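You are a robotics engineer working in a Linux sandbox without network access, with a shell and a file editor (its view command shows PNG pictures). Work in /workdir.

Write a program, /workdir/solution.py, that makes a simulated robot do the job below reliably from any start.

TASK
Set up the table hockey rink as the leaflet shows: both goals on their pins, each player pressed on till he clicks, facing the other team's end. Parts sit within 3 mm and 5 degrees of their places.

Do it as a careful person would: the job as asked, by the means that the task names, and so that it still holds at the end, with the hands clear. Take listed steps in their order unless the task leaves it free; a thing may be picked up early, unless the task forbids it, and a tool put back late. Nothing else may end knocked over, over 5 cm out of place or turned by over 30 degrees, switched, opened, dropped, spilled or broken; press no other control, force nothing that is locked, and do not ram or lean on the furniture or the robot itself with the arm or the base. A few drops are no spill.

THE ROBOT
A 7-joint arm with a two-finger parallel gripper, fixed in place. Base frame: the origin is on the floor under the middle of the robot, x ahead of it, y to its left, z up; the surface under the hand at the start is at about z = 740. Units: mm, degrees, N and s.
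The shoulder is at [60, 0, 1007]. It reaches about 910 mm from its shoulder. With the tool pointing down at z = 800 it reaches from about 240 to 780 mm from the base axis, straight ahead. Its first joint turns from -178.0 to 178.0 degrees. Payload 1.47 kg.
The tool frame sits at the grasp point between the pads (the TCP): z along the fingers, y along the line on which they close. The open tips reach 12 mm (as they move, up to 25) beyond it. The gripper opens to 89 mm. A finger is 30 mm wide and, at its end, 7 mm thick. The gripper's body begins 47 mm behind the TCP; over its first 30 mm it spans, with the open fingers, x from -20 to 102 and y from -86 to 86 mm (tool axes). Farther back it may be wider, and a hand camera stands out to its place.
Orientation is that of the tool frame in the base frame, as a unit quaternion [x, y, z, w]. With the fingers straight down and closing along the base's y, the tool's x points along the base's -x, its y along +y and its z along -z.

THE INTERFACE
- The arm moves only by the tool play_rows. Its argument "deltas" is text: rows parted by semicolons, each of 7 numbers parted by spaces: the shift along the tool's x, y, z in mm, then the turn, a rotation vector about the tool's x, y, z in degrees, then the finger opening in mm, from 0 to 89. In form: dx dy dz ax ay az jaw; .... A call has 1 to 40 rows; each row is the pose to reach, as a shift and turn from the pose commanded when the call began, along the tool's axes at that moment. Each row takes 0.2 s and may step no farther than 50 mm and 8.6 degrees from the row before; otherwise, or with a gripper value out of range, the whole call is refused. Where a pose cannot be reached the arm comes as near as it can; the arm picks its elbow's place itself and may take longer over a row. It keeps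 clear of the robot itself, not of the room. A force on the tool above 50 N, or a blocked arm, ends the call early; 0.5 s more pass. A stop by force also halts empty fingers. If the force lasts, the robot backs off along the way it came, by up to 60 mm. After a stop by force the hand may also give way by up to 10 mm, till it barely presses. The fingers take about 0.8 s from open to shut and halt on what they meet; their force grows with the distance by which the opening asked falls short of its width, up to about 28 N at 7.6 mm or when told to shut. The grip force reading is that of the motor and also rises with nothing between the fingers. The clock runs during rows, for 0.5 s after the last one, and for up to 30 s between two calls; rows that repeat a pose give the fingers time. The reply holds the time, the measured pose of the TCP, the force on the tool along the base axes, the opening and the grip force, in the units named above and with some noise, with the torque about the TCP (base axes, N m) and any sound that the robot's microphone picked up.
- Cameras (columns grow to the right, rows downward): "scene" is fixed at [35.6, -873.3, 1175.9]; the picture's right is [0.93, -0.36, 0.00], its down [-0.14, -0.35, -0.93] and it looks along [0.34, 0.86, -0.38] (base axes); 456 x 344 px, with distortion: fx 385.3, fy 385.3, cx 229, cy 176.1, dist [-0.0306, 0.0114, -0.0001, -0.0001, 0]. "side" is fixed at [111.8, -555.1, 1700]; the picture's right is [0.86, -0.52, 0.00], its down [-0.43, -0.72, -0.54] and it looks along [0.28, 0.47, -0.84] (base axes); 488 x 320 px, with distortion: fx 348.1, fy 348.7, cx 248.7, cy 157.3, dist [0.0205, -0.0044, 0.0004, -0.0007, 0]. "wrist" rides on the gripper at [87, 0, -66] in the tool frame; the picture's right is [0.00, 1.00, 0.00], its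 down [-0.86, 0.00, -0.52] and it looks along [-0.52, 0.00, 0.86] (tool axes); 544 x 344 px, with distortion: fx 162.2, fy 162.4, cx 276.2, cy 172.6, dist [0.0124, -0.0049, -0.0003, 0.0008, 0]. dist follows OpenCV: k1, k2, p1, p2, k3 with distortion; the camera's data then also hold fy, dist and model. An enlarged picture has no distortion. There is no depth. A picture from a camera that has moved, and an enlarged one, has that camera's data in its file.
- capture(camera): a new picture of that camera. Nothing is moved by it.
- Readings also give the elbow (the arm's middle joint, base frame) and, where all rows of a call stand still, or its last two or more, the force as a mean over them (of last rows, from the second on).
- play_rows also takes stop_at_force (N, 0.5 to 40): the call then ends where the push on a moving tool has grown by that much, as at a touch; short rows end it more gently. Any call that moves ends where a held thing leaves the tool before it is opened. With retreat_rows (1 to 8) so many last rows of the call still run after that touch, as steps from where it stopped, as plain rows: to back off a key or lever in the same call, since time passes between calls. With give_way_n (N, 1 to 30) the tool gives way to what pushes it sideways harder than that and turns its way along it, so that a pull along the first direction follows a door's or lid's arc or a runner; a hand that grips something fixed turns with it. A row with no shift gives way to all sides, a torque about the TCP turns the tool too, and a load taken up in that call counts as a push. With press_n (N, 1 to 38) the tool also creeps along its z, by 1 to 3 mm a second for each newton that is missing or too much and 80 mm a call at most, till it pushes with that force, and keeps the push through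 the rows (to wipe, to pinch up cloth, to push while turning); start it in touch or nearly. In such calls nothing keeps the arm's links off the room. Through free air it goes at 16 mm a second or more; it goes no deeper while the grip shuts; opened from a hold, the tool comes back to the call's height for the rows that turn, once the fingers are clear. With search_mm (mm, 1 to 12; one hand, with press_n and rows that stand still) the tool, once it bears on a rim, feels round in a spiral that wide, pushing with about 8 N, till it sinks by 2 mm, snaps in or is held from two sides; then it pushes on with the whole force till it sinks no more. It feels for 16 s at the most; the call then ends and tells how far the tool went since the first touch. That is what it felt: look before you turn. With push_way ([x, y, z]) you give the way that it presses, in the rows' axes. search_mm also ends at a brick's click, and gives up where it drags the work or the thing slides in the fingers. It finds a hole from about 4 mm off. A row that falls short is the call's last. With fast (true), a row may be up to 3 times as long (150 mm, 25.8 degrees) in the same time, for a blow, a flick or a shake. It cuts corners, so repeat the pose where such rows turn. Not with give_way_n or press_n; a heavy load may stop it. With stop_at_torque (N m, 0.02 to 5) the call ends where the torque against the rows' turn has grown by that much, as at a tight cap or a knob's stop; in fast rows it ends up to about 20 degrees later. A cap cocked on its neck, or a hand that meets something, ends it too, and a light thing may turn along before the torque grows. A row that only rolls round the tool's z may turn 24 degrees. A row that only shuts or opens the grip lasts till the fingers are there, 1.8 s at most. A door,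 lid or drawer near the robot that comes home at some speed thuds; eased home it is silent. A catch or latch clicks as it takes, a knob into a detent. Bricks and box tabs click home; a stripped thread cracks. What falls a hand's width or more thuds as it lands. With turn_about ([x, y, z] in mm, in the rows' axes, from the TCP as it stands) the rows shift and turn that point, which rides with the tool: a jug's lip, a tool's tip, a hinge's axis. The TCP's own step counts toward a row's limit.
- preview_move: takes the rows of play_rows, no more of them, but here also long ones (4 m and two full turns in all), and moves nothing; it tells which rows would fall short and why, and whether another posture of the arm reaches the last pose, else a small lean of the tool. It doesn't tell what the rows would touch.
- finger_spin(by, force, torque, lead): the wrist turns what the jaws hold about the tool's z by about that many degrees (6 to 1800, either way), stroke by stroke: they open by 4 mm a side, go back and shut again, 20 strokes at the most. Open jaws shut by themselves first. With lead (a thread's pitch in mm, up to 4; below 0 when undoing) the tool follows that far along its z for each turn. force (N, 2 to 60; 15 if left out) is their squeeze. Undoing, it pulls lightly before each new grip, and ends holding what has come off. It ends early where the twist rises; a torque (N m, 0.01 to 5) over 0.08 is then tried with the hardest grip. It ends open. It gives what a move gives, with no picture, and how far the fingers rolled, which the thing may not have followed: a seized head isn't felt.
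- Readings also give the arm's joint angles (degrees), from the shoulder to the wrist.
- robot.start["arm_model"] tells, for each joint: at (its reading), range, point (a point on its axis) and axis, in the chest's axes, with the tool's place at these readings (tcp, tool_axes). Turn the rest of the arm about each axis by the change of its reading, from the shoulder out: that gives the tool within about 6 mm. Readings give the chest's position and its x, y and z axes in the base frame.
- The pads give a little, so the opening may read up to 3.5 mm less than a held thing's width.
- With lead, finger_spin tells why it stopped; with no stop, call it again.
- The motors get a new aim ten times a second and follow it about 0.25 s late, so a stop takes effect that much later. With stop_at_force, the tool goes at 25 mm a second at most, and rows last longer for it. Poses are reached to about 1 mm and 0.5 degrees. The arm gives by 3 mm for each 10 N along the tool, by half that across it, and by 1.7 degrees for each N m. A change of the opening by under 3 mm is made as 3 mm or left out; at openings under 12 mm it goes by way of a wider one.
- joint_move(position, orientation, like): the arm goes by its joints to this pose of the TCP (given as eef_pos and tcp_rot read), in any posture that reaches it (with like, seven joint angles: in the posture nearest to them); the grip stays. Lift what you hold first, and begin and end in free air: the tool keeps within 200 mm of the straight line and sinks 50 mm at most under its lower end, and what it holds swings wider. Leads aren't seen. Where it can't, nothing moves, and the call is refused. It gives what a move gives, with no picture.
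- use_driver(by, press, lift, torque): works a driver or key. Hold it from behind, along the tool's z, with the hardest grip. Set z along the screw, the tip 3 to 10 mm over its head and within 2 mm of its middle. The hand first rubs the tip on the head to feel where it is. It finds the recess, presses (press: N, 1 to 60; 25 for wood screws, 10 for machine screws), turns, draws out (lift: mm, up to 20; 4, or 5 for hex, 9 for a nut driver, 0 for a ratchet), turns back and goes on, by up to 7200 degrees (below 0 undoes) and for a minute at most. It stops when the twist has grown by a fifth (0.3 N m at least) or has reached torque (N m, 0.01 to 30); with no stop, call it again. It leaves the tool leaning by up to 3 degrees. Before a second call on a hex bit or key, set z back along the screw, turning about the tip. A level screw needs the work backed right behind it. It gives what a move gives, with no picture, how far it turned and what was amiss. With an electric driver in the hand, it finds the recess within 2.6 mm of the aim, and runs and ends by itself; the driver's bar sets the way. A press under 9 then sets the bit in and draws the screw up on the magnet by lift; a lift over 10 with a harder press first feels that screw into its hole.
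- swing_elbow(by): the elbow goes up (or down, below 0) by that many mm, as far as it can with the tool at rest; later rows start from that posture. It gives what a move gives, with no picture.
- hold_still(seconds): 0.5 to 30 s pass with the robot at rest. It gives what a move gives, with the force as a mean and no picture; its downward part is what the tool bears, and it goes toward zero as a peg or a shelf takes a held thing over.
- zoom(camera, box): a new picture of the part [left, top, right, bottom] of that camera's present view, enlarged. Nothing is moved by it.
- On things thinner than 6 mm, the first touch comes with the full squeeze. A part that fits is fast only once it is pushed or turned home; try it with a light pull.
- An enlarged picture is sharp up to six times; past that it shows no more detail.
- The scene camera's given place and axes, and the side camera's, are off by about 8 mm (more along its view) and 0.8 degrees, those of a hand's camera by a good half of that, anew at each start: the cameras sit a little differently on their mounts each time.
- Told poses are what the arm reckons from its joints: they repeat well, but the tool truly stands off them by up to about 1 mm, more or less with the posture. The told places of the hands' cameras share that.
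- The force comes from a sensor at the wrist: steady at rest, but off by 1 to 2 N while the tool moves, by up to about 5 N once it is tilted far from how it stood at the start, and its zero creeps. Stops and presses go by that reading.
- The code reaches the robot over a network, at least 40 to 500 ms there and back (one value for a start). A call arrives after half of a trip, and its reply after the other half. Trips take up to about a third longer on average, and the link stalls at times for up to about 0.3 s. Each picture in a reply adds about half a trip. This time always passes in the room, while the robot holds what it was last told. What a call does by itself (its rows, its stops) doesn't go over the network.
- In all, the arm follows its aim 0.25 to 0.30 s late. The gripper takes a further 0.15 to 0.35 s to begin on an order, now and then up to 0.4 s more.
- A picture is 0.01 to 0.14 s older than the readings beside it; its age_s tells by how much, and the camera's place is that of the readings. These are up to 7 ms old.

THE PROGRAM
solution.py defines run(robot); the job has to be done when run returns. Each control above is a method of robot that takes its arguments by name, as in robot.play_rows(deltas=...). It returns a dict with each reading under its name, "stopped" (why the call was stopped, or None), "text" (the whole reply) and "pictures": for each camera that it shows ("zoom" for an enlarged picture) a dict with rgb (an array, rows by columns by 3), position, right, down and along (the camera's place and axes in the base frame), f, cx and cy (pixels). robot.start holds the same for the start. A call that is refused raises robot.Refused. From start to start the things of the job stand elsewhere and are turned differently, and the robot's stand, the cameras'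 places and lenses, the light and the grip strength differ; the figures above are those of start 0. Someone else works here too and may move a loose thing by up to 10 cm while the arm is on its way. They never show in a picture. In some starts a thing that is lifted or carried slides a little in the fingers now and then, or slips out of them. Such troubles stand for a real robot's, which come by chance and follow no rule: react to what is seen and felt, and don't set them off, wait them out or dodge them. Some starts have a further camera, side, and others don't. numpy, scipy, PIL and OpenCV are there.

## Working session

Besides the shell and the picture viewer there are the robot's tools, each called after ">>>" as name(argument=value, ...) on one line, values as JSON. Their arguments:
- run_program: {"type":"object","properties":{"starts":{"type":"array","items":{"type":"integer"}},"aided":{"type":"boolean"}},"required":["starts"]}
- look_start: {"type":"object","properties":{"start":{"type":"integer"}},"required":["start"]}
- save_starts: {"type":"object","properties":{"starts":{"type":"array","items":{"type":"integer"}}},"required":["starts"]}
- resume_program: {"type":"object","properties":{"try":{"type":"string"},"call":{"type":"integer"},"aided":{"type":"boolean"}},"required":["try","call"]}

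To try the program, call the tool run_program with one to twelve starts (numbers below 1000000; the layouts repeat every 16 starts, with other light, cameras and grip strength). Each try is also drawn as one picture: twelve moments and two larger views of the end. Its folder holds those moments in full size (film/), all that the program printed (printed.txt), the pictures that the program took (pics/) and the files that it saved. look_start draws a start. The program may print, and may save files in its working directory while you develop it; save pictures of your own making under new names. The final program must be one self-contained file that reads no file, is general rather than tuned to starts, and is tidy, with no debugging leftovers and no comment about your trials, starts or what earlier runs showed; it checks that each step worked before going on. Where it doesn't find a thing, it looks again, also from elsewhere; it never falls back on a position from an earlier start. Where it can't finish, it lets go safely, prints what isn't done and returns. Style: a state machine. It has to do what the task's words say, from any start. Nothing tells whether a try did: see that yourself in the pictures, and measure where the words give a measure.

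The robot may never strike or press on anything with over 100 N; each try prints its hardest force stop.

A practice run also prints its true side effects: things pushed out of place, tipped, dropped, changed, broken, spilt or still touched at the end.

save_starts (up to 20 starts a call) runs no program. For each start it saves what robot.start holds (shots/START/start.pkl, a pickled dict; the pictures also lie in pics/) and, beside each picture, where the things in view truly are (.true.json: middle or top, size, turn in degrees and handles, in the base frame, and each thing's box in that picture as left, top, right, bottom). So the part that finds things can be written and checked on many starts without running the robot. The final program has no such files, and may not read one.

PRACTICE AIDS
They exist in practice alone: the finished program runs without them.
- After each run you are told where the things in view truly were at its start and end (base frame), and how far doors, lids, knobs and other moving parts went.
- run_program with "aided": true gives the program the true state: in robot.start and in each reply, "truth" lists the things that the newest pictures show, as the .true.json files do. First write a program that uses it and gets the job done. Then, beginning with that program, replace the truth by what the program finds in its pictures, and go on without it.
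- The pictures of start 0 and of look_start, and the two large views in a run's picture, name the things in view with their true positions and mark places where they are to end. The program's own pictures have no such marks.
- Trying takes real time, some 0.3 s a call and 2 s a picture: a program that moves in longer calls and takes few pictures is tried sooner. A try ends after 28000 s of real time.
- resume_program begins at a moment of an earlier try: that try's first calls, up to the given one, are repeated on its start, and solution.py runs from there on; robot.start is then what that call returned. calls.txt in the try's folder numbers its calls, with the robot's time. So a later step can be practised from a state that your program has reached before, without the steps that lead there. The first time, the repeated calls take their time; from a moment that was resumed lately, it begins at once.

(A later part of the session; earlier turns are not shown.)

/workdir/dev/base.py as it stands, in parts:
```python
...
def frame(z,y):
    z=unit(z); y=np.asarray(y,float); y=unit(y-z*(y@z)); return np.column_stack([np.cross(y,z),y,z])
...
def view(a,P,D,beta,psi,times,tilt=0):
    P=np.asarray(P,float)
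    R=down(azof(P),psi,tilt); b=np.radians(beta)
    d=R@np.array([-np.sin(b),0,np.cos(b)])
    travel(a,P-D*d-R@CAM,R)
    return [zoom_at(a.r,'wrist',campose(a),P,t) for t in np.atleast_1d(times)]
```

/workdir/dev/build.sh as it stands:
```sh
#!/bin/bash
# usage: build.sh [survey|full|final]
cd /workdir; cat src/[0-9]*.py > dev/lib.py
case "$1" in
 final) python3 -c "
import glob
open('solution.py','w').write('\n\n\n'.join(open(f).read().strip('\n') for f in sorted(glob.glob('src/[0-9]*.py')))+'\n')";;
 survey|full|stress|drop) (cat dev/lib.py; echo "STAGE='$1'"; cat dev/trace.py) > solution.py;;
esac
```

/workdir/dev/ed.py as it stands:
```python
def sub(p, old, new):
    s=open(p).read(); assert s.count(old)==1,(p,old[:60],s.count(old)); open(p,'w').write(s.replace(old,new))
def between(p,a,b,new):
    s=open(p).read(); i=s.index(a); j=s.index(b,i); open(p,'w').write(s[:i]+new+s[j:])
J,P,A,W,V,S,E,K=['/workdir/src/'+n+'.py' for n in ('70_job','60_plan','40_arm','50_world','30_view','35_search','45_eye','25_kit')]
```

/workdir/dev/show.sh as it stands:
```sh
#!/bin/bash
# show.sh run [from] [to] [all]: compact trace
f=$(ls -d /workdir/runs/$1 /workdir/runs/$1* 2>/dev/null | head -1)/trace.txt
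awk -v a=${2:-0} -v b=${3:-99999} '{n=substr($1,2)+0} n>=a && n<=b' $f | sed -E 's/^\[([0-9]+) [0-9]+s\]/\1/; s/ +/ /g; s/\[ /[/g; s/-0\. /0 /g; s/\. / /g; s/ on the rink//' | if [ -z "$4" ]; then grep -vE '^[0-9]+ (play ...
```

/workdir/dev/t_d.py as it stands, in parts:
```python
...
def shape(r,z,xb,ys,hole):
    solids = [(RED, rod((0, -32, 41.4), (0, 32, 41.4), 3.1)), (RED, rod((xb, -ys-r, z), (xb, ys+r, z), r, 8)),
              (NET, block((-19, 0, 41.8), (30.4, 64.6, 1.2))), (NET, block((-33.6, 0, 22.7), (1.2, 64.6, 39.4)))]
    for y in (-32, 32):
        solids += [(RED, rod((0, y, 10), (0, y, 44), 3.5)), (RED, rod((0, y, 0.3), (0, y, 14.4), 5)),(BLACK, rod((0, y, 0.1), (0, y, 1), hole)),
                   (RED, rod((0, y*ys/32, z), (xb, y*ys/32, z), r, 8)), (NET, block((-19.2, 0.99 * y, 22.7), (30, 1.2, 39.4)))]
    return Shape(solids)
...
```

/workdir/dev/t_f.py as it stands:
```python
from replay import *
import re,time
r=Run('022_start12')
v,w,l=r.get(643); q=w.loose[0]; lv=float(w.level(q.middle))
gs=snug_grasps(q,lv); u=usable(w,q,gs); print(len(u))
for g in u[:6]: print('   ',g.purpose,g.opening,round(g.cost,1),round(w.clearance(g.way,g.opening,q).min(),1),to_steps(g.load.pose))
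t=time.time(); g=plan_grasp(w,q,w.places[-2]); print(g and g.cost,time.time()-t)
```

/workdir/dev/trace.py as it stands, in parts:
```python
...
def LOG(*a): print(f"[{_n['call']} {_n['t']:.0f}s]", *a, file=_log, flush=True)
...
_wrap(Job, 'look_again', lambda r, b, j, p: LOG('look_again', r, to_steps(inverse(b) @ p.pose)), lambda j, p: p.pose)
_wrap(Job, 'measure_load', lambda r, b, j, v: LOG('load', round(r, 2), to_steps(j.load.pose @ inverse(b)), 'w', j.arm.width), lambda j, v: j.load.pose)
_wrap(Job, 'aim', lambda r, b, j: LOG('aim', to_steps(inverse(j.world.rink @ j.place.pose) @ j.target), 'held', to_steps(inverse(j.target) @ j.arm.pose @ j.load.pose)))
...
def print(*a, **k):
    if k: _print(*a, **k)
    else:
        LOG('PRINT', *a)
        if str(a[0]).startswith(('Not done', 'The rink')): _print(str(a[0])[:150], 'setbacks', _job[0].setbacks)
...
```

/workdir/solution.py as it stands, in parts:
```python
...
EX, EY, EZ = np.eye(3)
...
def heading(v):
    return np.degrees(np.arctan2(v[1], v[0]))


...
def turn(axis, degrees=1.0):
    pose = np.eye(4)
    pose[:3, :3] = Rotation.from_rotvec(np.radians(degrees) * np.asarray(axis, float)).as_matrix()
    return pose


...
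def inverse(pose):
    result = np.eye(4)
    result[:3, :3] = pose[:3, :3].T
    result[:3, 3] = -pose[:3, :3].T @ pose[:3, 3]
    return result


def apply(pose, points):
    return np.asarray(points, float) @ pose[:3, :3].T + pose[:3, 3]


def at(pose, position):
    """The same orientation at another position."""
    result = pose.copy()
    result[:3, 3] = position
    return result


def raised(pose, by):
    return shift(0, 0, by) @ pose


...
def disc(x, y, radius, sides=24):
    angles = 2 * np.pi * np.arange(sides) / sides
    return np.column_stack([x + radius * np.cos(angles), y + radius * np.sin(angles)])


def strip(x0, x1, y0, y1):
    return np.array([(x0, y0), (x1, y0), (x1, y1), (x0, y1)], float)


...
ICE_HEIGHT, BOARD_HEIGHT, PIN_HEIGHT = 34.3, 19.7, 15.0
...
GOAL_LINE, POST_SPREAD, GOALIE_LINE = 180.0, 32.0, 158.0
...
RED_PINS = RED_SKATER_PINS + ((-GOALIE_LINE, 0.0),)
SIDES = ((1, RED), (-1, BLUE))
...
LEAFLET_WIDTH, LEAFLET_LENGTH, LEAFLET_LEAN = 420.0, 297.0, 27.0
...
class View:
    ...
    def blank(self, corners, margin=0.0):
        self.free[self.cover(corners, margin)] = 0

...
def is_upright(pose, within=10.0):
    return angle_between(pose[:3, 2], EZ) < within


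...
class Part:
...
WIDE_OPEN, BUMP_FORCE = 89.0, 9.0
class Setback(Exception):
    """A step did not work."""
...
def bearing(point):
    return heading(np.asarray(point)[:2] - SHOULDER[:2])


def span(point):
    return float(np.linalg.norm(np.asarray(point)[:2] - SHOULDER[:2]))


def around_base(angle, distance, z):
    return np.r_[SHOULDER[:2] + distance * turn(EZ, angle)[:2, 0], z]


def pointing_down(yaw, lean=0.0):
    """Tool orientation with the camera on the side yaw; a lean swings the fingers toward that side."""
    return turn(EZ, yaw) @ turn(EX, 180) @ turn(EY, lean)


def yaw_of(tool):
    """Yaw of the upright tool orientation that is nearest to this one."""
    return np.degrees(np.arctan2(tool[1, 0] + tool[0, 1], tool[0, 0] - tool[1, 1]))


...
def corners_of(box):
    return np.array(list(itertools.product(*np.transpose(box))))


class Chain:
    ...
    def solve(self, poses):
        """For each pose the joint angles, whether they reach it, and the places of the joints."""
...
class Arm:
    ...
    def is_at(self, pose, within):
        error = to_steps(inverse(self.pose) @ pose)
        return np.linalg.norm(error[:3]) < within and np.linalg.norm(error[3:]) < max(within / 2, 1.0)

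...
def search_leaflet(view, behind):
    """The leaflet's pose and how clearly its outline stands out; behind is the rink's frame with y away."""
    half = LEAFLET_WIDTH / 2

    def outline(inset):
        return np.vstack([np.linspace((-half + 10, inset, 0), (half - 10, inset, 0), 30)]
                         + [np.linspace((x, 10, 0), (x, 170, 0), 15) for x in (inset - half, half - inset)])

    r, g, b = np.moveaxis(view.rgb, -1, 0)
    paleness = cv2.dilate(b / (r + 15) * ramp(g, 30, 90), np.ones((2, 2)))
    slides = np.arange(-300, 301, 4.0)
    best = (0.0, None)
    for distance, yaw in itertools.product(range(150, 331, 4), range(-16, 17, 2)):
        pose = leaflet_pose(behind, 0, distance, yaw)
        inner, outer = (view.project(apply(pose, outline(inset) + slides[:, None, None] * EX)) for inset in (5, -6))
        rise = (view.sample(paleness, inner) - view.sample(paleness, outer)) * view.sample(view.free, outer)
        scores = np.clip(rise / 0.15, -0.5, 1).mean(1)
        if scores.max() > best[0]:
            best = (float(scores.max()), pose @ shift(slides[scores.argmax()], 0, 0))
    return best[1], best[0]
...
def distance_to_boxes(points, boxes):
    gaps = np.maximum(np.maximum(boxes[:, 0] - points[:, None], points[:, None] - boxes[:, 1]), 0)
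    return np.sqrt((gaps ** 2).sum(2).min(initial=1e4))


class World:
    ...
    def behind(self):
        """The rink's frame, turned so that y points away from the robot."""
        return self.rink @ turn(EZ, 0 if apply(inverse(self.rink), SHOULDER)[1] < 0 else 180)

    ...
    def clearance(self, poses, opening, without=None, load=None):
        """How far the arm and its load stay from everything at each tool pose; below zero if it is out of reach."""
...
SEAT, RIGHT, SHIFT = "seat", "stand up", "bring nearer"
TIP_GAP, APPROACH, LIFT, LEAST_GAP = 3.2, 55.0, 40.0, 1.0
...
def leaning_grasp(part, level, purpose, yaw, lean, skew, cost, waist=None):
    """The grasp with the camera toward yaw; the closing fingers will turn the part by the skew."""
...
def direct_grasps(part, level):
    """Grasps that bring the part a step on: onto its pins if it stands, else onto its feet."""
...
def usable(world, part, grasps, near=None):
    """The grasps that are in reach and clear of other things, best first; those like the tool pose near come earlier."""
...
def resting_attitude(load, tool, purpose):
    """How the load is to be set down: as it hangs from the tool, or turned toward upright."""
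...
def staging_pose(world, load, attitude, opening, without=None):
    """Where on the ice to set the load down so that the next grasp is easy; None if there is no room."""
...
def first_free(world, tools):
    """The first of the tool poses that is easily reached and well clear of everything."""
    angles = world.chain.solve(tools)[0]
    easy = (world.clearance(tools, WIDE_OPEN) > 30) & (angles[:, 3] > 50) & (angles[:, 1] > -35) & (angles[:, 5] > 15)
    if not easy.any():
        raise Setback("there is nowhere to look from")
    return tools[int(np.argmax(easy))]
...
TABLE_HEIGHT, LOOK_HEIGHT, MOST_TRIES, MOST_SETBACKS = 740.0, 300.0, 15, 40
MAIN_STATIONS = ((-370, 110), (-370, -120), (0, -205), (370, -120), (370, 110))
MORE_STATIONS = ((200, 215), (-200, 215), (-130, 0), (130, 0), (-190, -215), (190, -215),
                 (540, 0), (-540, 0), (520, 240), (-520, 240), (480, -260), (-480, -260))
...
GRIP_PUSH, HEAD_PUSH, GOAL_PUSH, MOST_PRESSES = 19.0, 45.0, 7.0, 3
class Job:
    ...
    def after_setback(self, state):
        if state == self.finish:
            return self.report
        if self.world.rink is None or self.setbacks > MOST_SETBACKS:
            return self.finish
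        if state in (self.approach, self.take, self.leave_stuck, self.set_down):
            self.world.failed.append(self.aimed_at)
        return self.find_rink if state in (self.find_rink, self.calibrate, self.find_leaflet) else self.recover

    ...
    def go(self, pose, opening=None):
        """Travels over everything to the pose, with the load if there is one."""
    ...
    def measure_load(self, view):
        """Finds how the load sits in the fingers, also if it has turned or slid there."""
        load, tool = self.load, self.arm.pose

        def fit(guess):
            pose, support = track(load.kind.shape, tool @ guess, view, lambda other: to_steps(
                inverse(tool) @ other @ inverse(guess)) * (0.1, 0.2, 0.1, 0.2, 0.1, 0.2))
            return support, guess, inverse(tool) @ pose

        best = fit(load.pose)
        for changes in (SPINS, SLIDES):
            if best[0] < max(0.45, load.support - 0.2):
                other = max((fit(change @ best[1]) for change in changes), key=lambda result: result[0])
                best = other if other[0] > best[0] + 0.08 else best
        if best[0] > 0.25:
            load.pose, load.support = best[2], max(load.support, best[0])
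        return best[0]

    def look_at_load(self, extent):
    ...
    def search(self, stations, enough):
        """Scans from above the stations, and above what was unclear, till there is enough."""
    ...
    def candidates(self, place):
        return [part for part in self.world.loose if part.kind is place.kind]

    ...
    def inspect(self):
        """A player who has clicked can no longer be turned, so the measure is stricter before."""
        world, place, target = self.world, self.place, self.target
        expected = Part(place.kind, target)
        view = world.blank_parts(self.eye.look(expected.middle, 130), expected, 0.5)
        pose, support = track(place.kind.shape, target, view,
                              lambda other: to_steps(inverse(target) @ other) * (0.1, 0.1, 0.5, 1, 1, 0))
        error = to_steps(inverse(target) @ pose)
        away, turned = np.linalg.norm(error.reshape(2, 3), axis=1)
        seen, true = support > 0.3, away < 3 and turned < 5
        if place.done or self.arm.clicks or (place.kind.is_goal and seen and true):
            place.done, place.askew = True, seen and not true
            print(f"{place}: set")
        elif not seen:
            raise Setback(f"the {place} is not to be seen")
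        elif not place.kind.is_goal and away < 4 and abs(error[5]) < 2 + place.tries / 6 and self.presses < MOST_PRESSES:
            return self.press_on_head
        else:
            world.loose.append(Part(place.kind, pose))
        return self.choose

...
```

>>> run_program(starts=[12,9,14,15])

```text
start 12: the program ran to its end; ended at 1377 s after 805 calls; force stops 0; side effects: none; picture: runs/023_start12/film.png
truly, at the start (base frame, mm): table hockey rink middle [470.0, 22.0, 767.0], turned -91.0 degrees; hockey goal middle [455.0, 468.0, 762.0], turned 46.0 degrees; hockey goal middle [422.0, -381.0, 762.0], turned -21.0 degrees; red hockey goalie middle [500.0, -378.0, 752.0], turned 78.0 degrees; red hockey skater middle [452.0, 359.0, 754.0], turned 92.0 degrees; red hockey skater middle [361.0, 372.0, 754.0], turned 117.0 degrees; red hockey skater middle [314.0, -395.0, 754.0], turned 155.0 degrees; blue hockey goalie middle [275.0, 361.0, 752.0], turned -71.0 degrees; blue hockey skater middle [258.0, -190.0, 751.0], turned 66.0 degrees; blue hockey skater middle [249.0, -387.0, 751.0], turned 68.0 degrees; blue hockey skater middle [275.0, 536.0, 751.0], turned 78.0 degrees; leaflet middle [756.0, 106.0, 873.0], turned -96.0 degrees
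truly, at the end (base frame, mm): table hockey rink middle [470.0, 22.0, 767.0], turned -91.0 degrees; hockey goal middle [473.0, 218.0, 796.0], turned -91.0 degrees; hockey goal middle [467.0, -173.0, 796.0], turned 89.0 degrees; red hockey goalie middle [473.0, 177.0, 806.0], turned -93.0 degrees; red hockey skater middle [567.0, -71.0, 806.0], turned -90.0 degrees; red hockey skater middle [522.0, 99.0, 806.0], turned -90.0 degrees; red hockey skater middle [456.0, 50.0, 806.0], turned -91.0 degrees; blue hockey goalie middle [468.0, -132.0, 806.0], turned -89.0 degrees; blue hockey skater middle [419.0, -55.0, 806.0], turned -90.0 degrees; blue hockey skater middle [373.0, 116.0, 806.0], turned -91.0 degrees; blue hockey skater middle [485.0, -6.0, 806.0], turned -90.0 degrees; leaflet middle [756.0, 106.0, 873.0], turned -96.0 degrees
The rink is set up. setbacks 4

start 9: the program ran to its end; ended at 1066 s after 501 calls; force stops 0; side effects: rink red goalie on the floor; picture: runs/023_start9/film.png
truly, at the start (base frame, mm): table hockey rink middle [579.0, 162.0, 767.0], turned 89.0 degrees; hockey goal middle [726.0, 534.0, 762.0], turned -107.0 degrees; hockey goal middle [704.0, -195.0, 762.0], turned 22.0 degrees; red hockey goalie middle [364.0, -68.0, 752.0], turned 87.0 degrees; red hockey skater middle [383.0, 272.0, 754.0], turned 18.0 degrees; red hockey skater middle [374.0, 347.0, 754.0], turned -79.0 degrees; red hockey skater middle [495.0, -200.0, 754.0], turned 122.0 degrees; blue hockey goalie middle [548.0, 577.0, 752.0], turned -8.0 degrees; blue hockey skater middle [417.0, -220.0, 751.0], turned -132.0 degrees; blue hockey skater middle [354.0, 46.0, 751.0], turned 149.0 degrees; blue hockey skater middle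 [379.0, 462.0, 751.0], turned 104.0 degrees
truly, at the end (base frame, mm): table hockey rink middle [579.0, 162.0, 767.0], turned 89.0 degrees; hockey goal middle [583.0, 357.0, 796.0], turned -91.0 degrees; hockey goal middle [575.0, -33.0, 796.0], turned 89.0 degrees; red hockey goalie middle [325.0, -113.0, 12.0], turned 138.0 degrees; red hockey skater middle [383.0, 272.0, 754.0], turned 18.0 degrees; red hockey skater middle [374.0, 347.0, 754.0], turned -79.0 degrees; red hockey skater middle [495.0, -200.0, 754.0], turned 122.0 degrees; blue hockey goalie middle [582.0, 316.0, 806.0], turned 88.0 degrees; blue hockey skater middle [417.0, -220.0, 751.0], turned -132.0 degrees; blue hockey skater middle [354.0, 46.0, 751.0], turned 149.0 degrees; blue hockey skater middle [379.0, 462.0, 751.0], turned 104.0 degrees; leaflet middle [857.0, 179.0, 873.0], turned -92.0 degrees
Not done: red goalie at (-158, 0) on the rink; red skater at (85, 98) on the rink; red skater at (-85, 50) on the rink; red skater at (-35, -15) on th setbacks 8

start 14: the program ran to its end; ended at 1584 s after 803 calls; force stops 0; side effects: none; picture: runs/023_start14/film.png
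truly, at the start (base frame, mm): table hockey rink middle [459.0, 408.0, 767.0], turned -42.0 degrees; hockey goal middle [87.0, 652.0, 762.0], turned 6.0 degrees; hockey goal middle [785.0, 227.0, 762.0], turned -175.0 degrees; red hockey goalie middle [342.0, 226.0, 752.0], turned 14.0 degrees; red hockey skater middle [277.0, 301.0, 754.0], turned -79.0 degrees; red hockey skater middle [183.0, 694.0, 754.0], turned 55.0 degrees; red hockey skater middle [693.0, 135.0, 754.0], turned -57.0 degrees; blue hockey goalie middle [-5.0, 633.0, 752.0], turned -153.0 degrees; blue hockey skater middle [419.0, 140.0, 751.0], turned 101.0 degrees; blue hockey skater middle [615.0, 47.0, 751.0], turned -31.0 degrees; blue hockey skater middle [80.0, 499.0, 751.0], turned 19.0 degrees
truly, at the end (base frame, mm): table hockey rink middle [460.0, 408.0, 767.0], turned -42.0 degrees; hockey goal middle [606.0, 278.0, 796.0], turned 138.0 degrees; hockey goal middle [314.0, 538.0, 796.0], turned -42.0 degrees; red hockey goalie middle [344.0, 511.0, 806.0], turned -43.0 degrees; red hockey skater middle [435.0, 497.0, 806.0], turned -41.0 degrees; red hockey skater middle [594.0, 420.0, 806.0], turned -40.0 degrees; red hockey skater middle [429.0, 415.0, 806.0], turned -42.0 degrees; blue hockey goalie middle [575.0, 305.0, 806.0], turned -40.0 degrees; blue hockey skater middle [325.0, 396.0, 806.0], turned -40.0 degrees; blue hockey skater middle [490.0, 400.0, 806.0], turned -41.0 degrees; blue hockey skater middle [484.0, 319.0, 806.0], turned -41.0 degrees; leaflet middle [602.0, 680.0, 873.0], turned -39.0 degrees
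The rink is set up. setbacks 4

start 15: the program ran to its end; ended at 1548 s after 799 calls; force stops 0; side effects: none; picture: runs/023_start15/film.png
truly, at the start (base frame, mm): table hockey rink middle [491.0, -20.0, 767.0], turned -90.0 degrees; hockey goal middle [348.0, 334.0, 762.0], turned -43.0 degrees; hockey goal middle [295.0, -361.0, 762.0], turned -162.0 degrees; red hockey goalie middle [339.0, -470.0, 752.0], turned 154.0 degrees; red hockey skater middle [454.0, 321.0, 754.0], turned -81.0 degrees; red hockey skater middle [586.0, 453.0, 754.0], turned -17.0 degrees; red hockey skater middle [593.0, -379.0, 754.0], turned 22.0 degrees; blue hockey goalie middle [549.0, 321.0, 752.0], turned 172.0 degrees; blue hockey skater middle [312.0, -41.0, 751.0], turned 162.0 degrees; blue hockey skater middle [408.0, -359.0, 751.0], turned -105.0 degrees; blue hockey skater middle [314.0, 476.0, 751.0], turned 74.0 degrees
truly, at the end (base frame, mm): table hockey rink middle [492.0, -20.0, 767.0], turned -90.0 degrees; hockey goal middle [493.0, 175.0, 796.0], turned -90.0 degrees; hockey goal middle [490.0, -216.0, 796.0], turned 90.0 degrees; red hockey goalie middle [493.0, 134.0, 806.0], turned -91.0 degrees; red hockey skater middle [589.0, -113.0, 806.0], turned -89.0 degrees; red hockey skater middle [477.0, 8.0, 806.0], turned -89.0 degrees; red hockey skater middle [542.0, 57.0, 806.0], turned -90.0 degrees; blue hockey goalie middle [490.0, -175.0, 806.0], turned -88.0 degrees; blue hockey skater middle [394.0, 72.0, 806.0], turned -91.0 degrees; blue hockey skater middle [441.0, -98.0, 806.0], turned -90.0 degrees; blue hockey skater middle [506.0, -48.0, 806.0], turned -88.0 degrees; leaflet middle [771.0, 61.0,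 873.0], turned -83.0 degrees
The rink is set up. setbacks 5
```

```bash
cd /workdir; for s in 12 9 14 15; do echo "--- $s: $(grep -c FORCED runs/023_start$s/trace.txt) forced;" $(grep "SETBACK" runs/023_start$s/trace.txt | grep -v "slipped out" | cut -d' ' -f5- | sort | uniq -c) "; natural: $(grep -c 'held thing left' runs/023_start$s/trace.txt)"; done; dev/show.sh 023_start9 | grep "FORCED\|SETBACK\|STOP\|identify.*red goalie\|== take red" | cut -c1-170 | head -20; grep "== take" runs/023_start12/trace.txt | tail -5 | cut -c1-120
```

```text
--- 12: 4 forced; ; natural: 0
--- 9: 4 forced; 3 choose no red goalie is to be seen ; natural: 1
--- 14: 4 forced; ; natural: 0
--- 15: 4 forced; ; natural: 1
33 identify [371.7 -69.9 754.7] red goalie [362 -67.1 752.4] up[1.0, -0.04, 0.03] x[0.04, 1.0, -0.06] s0.60 o956 OK 2.1s
79 FORCED drop goal [527.4 239.1 884.5]
81 SETBACK in set_down the part has slipped out
127 FORCED drop goal [540.8 187.8 850.8]
129 SETBACK in set_down the part has slipped out
150 FORCED drop goal [597.4 101.6 851.5]
152 SETBACK in set_down the part has slipped out
208 FORCED drop goal [533.5 285.5 856.9]
210 SETBACK in carry_to_pins the part has slipped out
243 == take red goalie at (-158, 0) stand up tw9 lean10 op36 c0.7
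250 play_ [434.6 -12.4 852.2] w 0.0 F [0.7 0.3 -0.1] q [-1, -4, -1, 141, 0, 48, 1] STOP stopped in row 6: the held thing left the tool; the commanded pose is now the meas
250 SETBACK in set_down the part has slipped out
406 SETBACK in choose no red goalie is to be seen
450 SETBACK in choose no red goalie is to be seen
496 SETBACK in choose no red goalie is to be seen
[663 1130s] == take blue skater at (35, 15) on the rink stand up tw40 lean20 op40 c0.0
[682 1166s] == take blue skater at (-85, -98) on the rink seat tw-129 lean0 op42 c0.0
[710 1211s] == take blue skater at (35, 15) on the rink stand up tw-79 lean20 op40 c0.0
[731 1250s] == take blue skater at (35, 15) on the rink stand up tw-10 lean20 op40 c1.8
[761 1311s] == take blue skater at (35, 15) on the rink seat tw20 lean0 op42 c0.0
```

```bash
cd /workdir; dev/show.sh 023_start9 240 256 all | cut -c1-150; echo; for f in runs/0{17,18,19,20,22,23}_*/trace.txt; do grep -n "held thing left" $f | cut -d: -f1 | while read n; do echo "$(echo $f | cut -d/ -f2): $(head -$n $f | grep '== take' | tail -1 | sed -E 's/.*take (.*) at.*rink/\1/') | $(head -$n $f | grep '\] load' | tail -1 | cut -d' ' -f3-| tr -s ' ') | $(sed -n ${n}p $f | grep -o 'play_ \[[^]]*\]')"; done; done
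```

```text
240 fit inspect [-0.2 -0.4 -0.8 -0.2 -0.2 -0.3] 0.76
240 PRINT goal at (180, -0): set
240 == choose
240 == approach red goalie at (-158, 0) stand up tw10 lean10 op36 c0.7
241 play_ [387.6 -68.9 825.2] w 35.9 F [0.6 0.2 -0.6] q [-5, -4, -6, 146, -3, 48, -7] 
242 look_again True [-0.7 0.4 0.3 -0.1 -0.6 1.1]
243 scan 8 loose []
243 == take red goalie at (-158, 0) stand up tw9 lean10 op36 c0.7
244 play_ [386.3 -69.3 825.3] w 35.9 F [0.4 0.2 -0.2] q [-5, -4, -6, 146, -2, 48, -6] 
245 play_ [376.3 -69 770.4] w 35.9 F [0.5 0.4 -0.4] q [-5, 3, -6, 150, -2, 37, -7] 
246 play_ [376.4 -69 770.5] w 21.3 F [0.4 0.5 -0.3] q [-5, 3, -6, 150, -2, 37, -7] 
247 play_ [376.6 -69 775.5] w 21.3 F [0.3 0.5 -0.5] q [-5, 2, -6, 150, -2, 38, -7] 
247 trial lift -0.2
248 play_ [376.1 -68.8 810.6] w 21.3 F [0.3 0.5 -0.5] q [-5, -4, -6, 149, -3, 45, -6] 
249 load 0.47 [0.2 -0.5 0.8 -0.5 -0.6 -2.1] w 21.3
249 == set_down
250 play_ [434.6 -12.4 852.2] w 0.0 F [0.7 0.3 -0.1] q [-1, -4, -1, 141, 0, 48, 1] STOP stopped in row 6: the held thing left the tool; the commanded 
250 PRINT set_down: the part has slipped out
250 SETBACK in set_down the part has slipped out
250 == recover
251 play_ [435 -12.4 852 ] w 40.1 F [0.5 0.3 -0.3] q [-1, -4, -1, 141, 0, 48, 0] ['heard: thud']
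252 play_ [438.6 -13 891.9] w 40.1 F [0.4 0.3 -0.3] q [-1, -8, -1, 137, 0, 56, 0] 
253 play_ [412.2 -13.1 966.6] w 88.3 F [0.2 0.4 -0.2] q [-1, -30, -1, 147, -1, 54, 1] 
254 scan 7 loose []
254 == choose
254 == approach blue goalie at (158, -0) stand up tw-147 lean20 op36 c0.0
255 play_ [541.4 540.7 823 ] w 36.5 F [0.8 0.4 -0.8] q [39, 49, 10, 75, 8, 41, 136] 
256 look_again True [0.3 -0.4 -2.6 0.2 -0.3 0.6]

017_start43: red skater stand up tw131 lean20 op40 c0.0 | load 0.42 [-0.7 -0.8 0.9 -2.3 -2.3 -2.6] w 21.1 | play_ [432.2 222.3 922.5]
020_start3: blue goalie stand up tw-16 lean20 op40 c0.0 | load 0.38 [-0.8 1. -0.8 1. 0.8 1.1] w 24.8 | play_ [ 461.3 -197.5  854.9]
020_start3: blue skater stand up tw-21 lean20 op40 c0.0 | load 0.17 [ 0. -0. 0. 0. 0. 0.] w 16.7 | play_ [ 394.9 -406.9  885. ]
020_start3: blue skater stand up tw-131 lean20 op40 c0.0 | load 0.62 [ 0.2 1.7 -0.6 2.7 0.7 4.3] w 20.8 | play_ [ 329.9 -504.   919.7]
023_start15: red skater stand up tw148 lean20 op40 c0.0 | load 0.44 [-0.2 -0.3 1.3 -3.3 0.1 -1.1] w 21.1 | play_ [450.7 308.8 920.3]
023_start9: red goalie stand up tw9 lean10 op36 c0.7 | load 0.47 [ 0.2 -0.5 0.8 -0.5 -0.6 -2.1] w 21.3 | play_ [434.6 -12.4 852.2]
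```

```bash
cd /workdir/dev; python3 - <<'EOF'
from ed import *
sub(J,'''        if self.world.rink is None or self.setbacks > MOST_SETBACKS:''','''        if self.setbacks > (1 if self.world.rink is None else MOST_SETBACKS):''')
sub(J,'''            load.pose, load.support = best[2], max(load.support, best[0])
        return best[0]
''','''            load.pose, load.support = best[2], max(load.support, best[0])
''')
sub('/workdir/dev/trace.py',"LOG('load', round(r, 2),","LOG('load', round(j.load.support, 2),")
EOF
./build.sh final; cd ..; python3 -m pyflakes solution.py 2>&1 | head; python3 - <<'EOF'
import ast,re
s=open('/workdir/solution.py').read(); t=ast.parse(s)
names=[n.name for n in ast.walk(t) if isinstance(n,(ast.FunctionDef,ast.ClassDef))]
names+=[x.id for n in t.body if isinstance(n,ast.Assign) for tg in n.targets for x in ast.walk(tg) if isinstance(x,ast.Name)]
names+=[a.asname or a.name for n in t.body if isinstance(n,(ast.Import,ast.ImportFrom)) for a in n.names]
print('unused:',[n for n in names if len(re.findall(r'\b'+n+r'\b',s))<2 and not n.startswith('__')])
print(len(s.splitlines()),'lines; longest',max(map(len,s.splitlines())))
print([l.strip() for l in s.splitlines() if re.search(r'\bopen\(|truth|pickle|imwrite|\bLOG\b|FORCED|print\(|sleep',l)])
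print([l.strip() for l in s.splitlines() if '#' in l and '----' not in l])
EOF
md5sum solution.py; cp solution.py dev/final_a.py
```

```text
python3.13: No module named pyflakes
unused: []
1875 lines; longest 135
['print(f"{state.__name__}: {setback}")', 'print(f"{place}: set")', 'print("Not done: " + "; ".join(missing) if missing else "The rink is set up.")']
[]
72d9fa49f5f7e7ae1757db8ba5f12dfc  solution.py
```

```bash
cd /workdir; awk 'length>120 {print FILENAME":"FNR": "$0}' src/*.py | sed 's/^src\///'
```

```text
25_kit.py:45:     for (side, _), (x, y) in itertools.product(SIDES, RED_PINS + ((-GOAL_LINE, POST_SPREAD), (-GOAL_LINE, -POST_SPREAD))):
25_kit.py:46:         points += [np.c_[side * disc(x, y, radius, 4), np.full(4, z)] for radius, z in ((5, 2), (2, 8), (2, PIN_HEIGHT))]
40_arm.py:53:         poses.append(at(turn(EZ, yaw) @ first @ turn(t * lean), around_base(angle, distance, z) if sweep else (x, y, z)))
40_arm.py:75:     """Finger tips, fingers, knuckles, links, body (two), back box, camera and flange as (low, high) in the tool frame."""
40_arm.py:127:             change = np.linalg.solve(rates @ rates.transpose(0, 2, 1) + 60 * np.eye(6), rates @ errors[..., None])[..., 0]
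50_world.py:87:         gaps = np.minimum(cKDTree(cloud).query(links)[0], links[..., 2] - self.ice - BOARD_HEIGHT).min(0) - self.LINK_RADIUS
50_world.py:95:                 gaps[index] = min(gaps[index], distance_to_boxes(apply(inverse(load.pose), near), load.kind.shape.box[None]))
50_world.py:126:             view.blank(apply(self.leaflet, corners_of([(-LEAFLET_WIDTH / 2, 0, 0), (LEAFLET_WIDTH / 2, LEAFLET_LENGTH, 0)])))
60_plan.py:82:     return [leaning_grasp(part, level, SHIFT, heading(lengthwise) + 90 * quarter, lean, skew, 8 + cost + abs(lean) / 20, hold)
60_plan.py:93:     """The grasps that are in reach and clear of other things, best first; those like the tool pose near come earlier."""
60_plan.py:144:             following = usable(world, without, direct_grasps(Part(load.kind, pose), world.ice)[::3 - 2 * is_upright(pose)])
60_plan.py:183:         upright = [at(pointing_down(yaw_of(pose)), around_base(bearing(pose[:3, 3]), np.clip(span(pose[:3, 3]), 330, 500), pose[2, 3]))
70_job.py:213:             self.go(first_free(world, [at(tool, spot + back * behind[:3, 1]) for back in (0, -40, 40, -80, 80, -120, 120)]))
70_job.py:270:             self.search(((0, 0),) + MAIN_STATIONS + MORE_STATIONS, lambda: any(self.candidates(place) for place in waiting))
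70_job.py:281:         raise Setback(f"no {waiting[0].kind.name} can be taken" if pairs else f"no {waiting[0].kind.name} is to be seen")
70_job.py:341:             pose = staging_pose(world, load, resting_attitude(load, self.grasp.tool, purpose), min(arm.width + 18, WIDE_OPEN))
70_job.py:352:         if not arm.is_at(raised(tool, 35), 8) and world.clearance([tool, raised(tool, 25)], arm.width).min() < LEAST_GAP:
70_job.py:455:         elif not place.kind.is_goal and away < 4 and abs(error[5]) < 2 + place.tries / 6 and self.presses < MOST_PRESSES:
```

```bash
cd /workdir/dev; python3 - <<'EOF'
from ed import *
sub(K,'''    for (side, _), (x, y) in itertools.product(SIDES, RED_PINS + ((-GOAL_LINE, POST_SPREAD), (-GOAL_LINE, -POST_SPREAD))):
        points += [np.c_[side * disc(x, y, radius, 4), np.full(4, z)] for radius, z in ((5, 2), (2, 8), (2, PIN_HEIGHT))]
''','''    pins = RED_PINS + ((-GOAL_LINE, POST_SPREAD), (-GOAL_LINE, -POST_SPREAD))
    for (side, _), (x, y), (radius, z) in itertools.product(SIDES, pins, ((5, 2), (2, 8), (2, PIN_HEIGHT))):
        points.append(np.c_[side * disc(x, y, radius, 4), np.full(4, z)])
''')
sub(A,'''        poses.append(at(turn(EZ, yaw) @ first @ turn(t * lean), around_base(angle, distance, z) if sweep else (x, y, z)))
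''','''        position = around_base(angle, distance, z) if sweep else (x, y, z)
        poses.append(at(turn(EZ, yaw) @ first @ turn(t * lean), position))
''')
sub(A,'"""Finger tips, fingers, knuckles, links, body (two), back box, camera and flange as (low, high) in the tool frame."""','"""Tips, fingers, knuckles, links, body (two), back box, camera and flange as (low, high) in the tool frame."""')
sub(A,'''            change = np.linalg.solve(rates @ rates.transpose(0, 2, 1) + 60 * np.eye(6), rates @ errors[..., None])[..., 0]
''','''            damped = rates @ rates.transpose(0, 2, 1) + 60 * np.eye(6)
            change = np.linalg.solve(damped, rates @ errors[..., None])[..., 0]
''')
sub(W,'''        gaps = np.minimum(cKDTree(cloud).query(links)[0], links[..., 2] - self.ice - BOARD_HEIGHT).min(0) - self.LINK_RADIUS
''','''        over_boards = links[..., 2] - self.ice - BOARD_HEIGHT
        gaps = np.minimum(cKDTree(cloud).query(links)[0], over_boards).min(0) - self.LINK_RADIUS
''')
sub(W,'''                gaps[index] = min(gaps[index], distance_to_boxes(apply(inverse(load.pose), near), load.kind.shape.box[None]))
''','''                near = apply(inverse(load.pose), near)
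                gaps[index] = min(gaps[index], distance_to_boxes(near, load.kind.shape.box[None]))
''')
sub(W,'''            view.blank(apply(self.leaflet, corners_of([(-LEAFLET_WIDTH / 2, 0, 0), (LEAFLET_WIDTH / 2, LEAFLET_LENGTH, 0)])))
''','''            half = LEAFLET_WIDTH / 2
            view.blank(apply(self.leaflet, corners_of([(-half, 0, 0), (half, LEAFLET_LENGTH, 0)])))
''')
sub(P,'''    return [leaning_grasp(part, level, SHIFT, heading(lengthwise) + 90 * quarter, lean, skew, 8 + cost + abs(lean) / 20, hold)
''','''    return [leaning_grasp(part, level, SHIFT, heading(lengthwise) + 90 * quarter, lean, skew,
                          8 + cost + abs(lean) / 20, hold)
''')
sub(P,'"""The grasps that are in reach and clear of other things, best first; those like the tool pose near come earlier."""','"""The grasps that are in reach and clear of other things, best first, favouring those like the tool pose near."""')
sub(P,'''            following = usable(world, without, direct_grasps(Part(load.kind, pose), world.ice)[::3 - 2 * is_upright(pose)])
''','''            grasps = direct_grasps(Part(load.kind, pose), world.ice)
            following = usable(world, without, grasps if is_upright(pose) else grasps[::3])
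''')
sub(P,'''        upright = [at(pointing_down(yaw_of(pose)), around_base(bearing(pose[:3, 3]), np.clip(span(pose[:3, 3]), 330, 500), pose[2, 3]))
''','''        upright = [at(pointing_down(yaw_of(pose)),
                      around_base(bearing(pose[:3, 3]), np.clip(span(pose[:3, 3]), 330, 500), pose[2, 3]))
''')
sub(J,'''            self.go(first_free(world, [at(tool, spot + back * behind[:3, 1]) for back in (0, -40, 40, -80, 80, -120, 120)]))
''','''            self.go(first_free(world, [at(tool, spot + back * behind[:3, 1])
                                       for back in (0, -40, 40, -80, 80, -120, 120)]))
''')
sub(J,'''            self.search(((0, 0),) + MAIN_STATIONS + MORE_STATIONS, lambda: any(self.candidates(place) for place in waiting))
''','''            self.search(((0, 0),) + MAIN_STATIONS + MORE_STATIONS,
                        lambda: any(self.candidates(place) for place in waiting))
''')
sub(J,'''        raise Setback(f"no {waiting[0].kind.name} can be taken" if pairs else f"no {waiting[0].kind.name} is to be seen")
''','''        raise Setback(f"no {waiting[0].kind.name} " + ("can be taken" if pairs else "is to be seen"))
''')
sub(J,'''            pose = staging_pose(world, load, resting_attitude(load, self.grasp.tool, purpose), min(arm.width + 18, WIDE_OPEN))
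''','''            attitude = resting_attitude(load, self.grasp.tool, purpose)
            pose = staging_pose(world, load, attitude, min(arm.width + 18, WIDE_OPEN))
''')
sub(J,'''        if not arm.is_at(raised(tool, 35), 8) and world.clearance([tool, raised(tool, 25)], arm.width).min() < LEAST_GAP:
''','''        as_planned = arm.is_at(raised(tool, 35), 8)
        if not as_planned and world.clearance([tool, raised(tool, 25)], arm.width).min() < LEAST_GAP:
''')
sub(J,'''        seen, true = support > 0.3, away < 3 and turned < 5
''','''        seen, true = support > 0.3, away < 3 and turned < 5
        fit_to_press = away < 4 and abs(error[5]) < 2 + place.tries / 6
''')
sub(J,'''        elif not place.kind.is_goal and away < 4 and abs(error[5]) < 2 + place.tries / 6 and self.presses < MOST_PRESSES:
''','''        elif not place.kind.is_goal and fit_to_press and self.presses < MOST_PRESSES:
''')
EOF
./build.sh final; cd ..; awk 'length>120' solution.py | wc -l; python3 - <<'EOF'
import sys; sys.path[:0]=['/workdir','/workdir/dev']
import numpy as np, solution as a, final_a as b
print(np.array_equal(a.RINK_OBSTACLES,b.RINK_OBSTACLES))
EOF
cd dev; python3 t_f.py | tail -1; md5sum ../solution.py; cp ../solution.py final_b.py
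cat > score.py <<'EOF'
"""Scores pasted end poses: reads 'start N' blocks of the form given by run_program."""
EOF
```

```text
0
True
9.816666666666666 5.9956748485565186
6095885fd1ad2bff065cd4be0b46a953  ../solution.py
```

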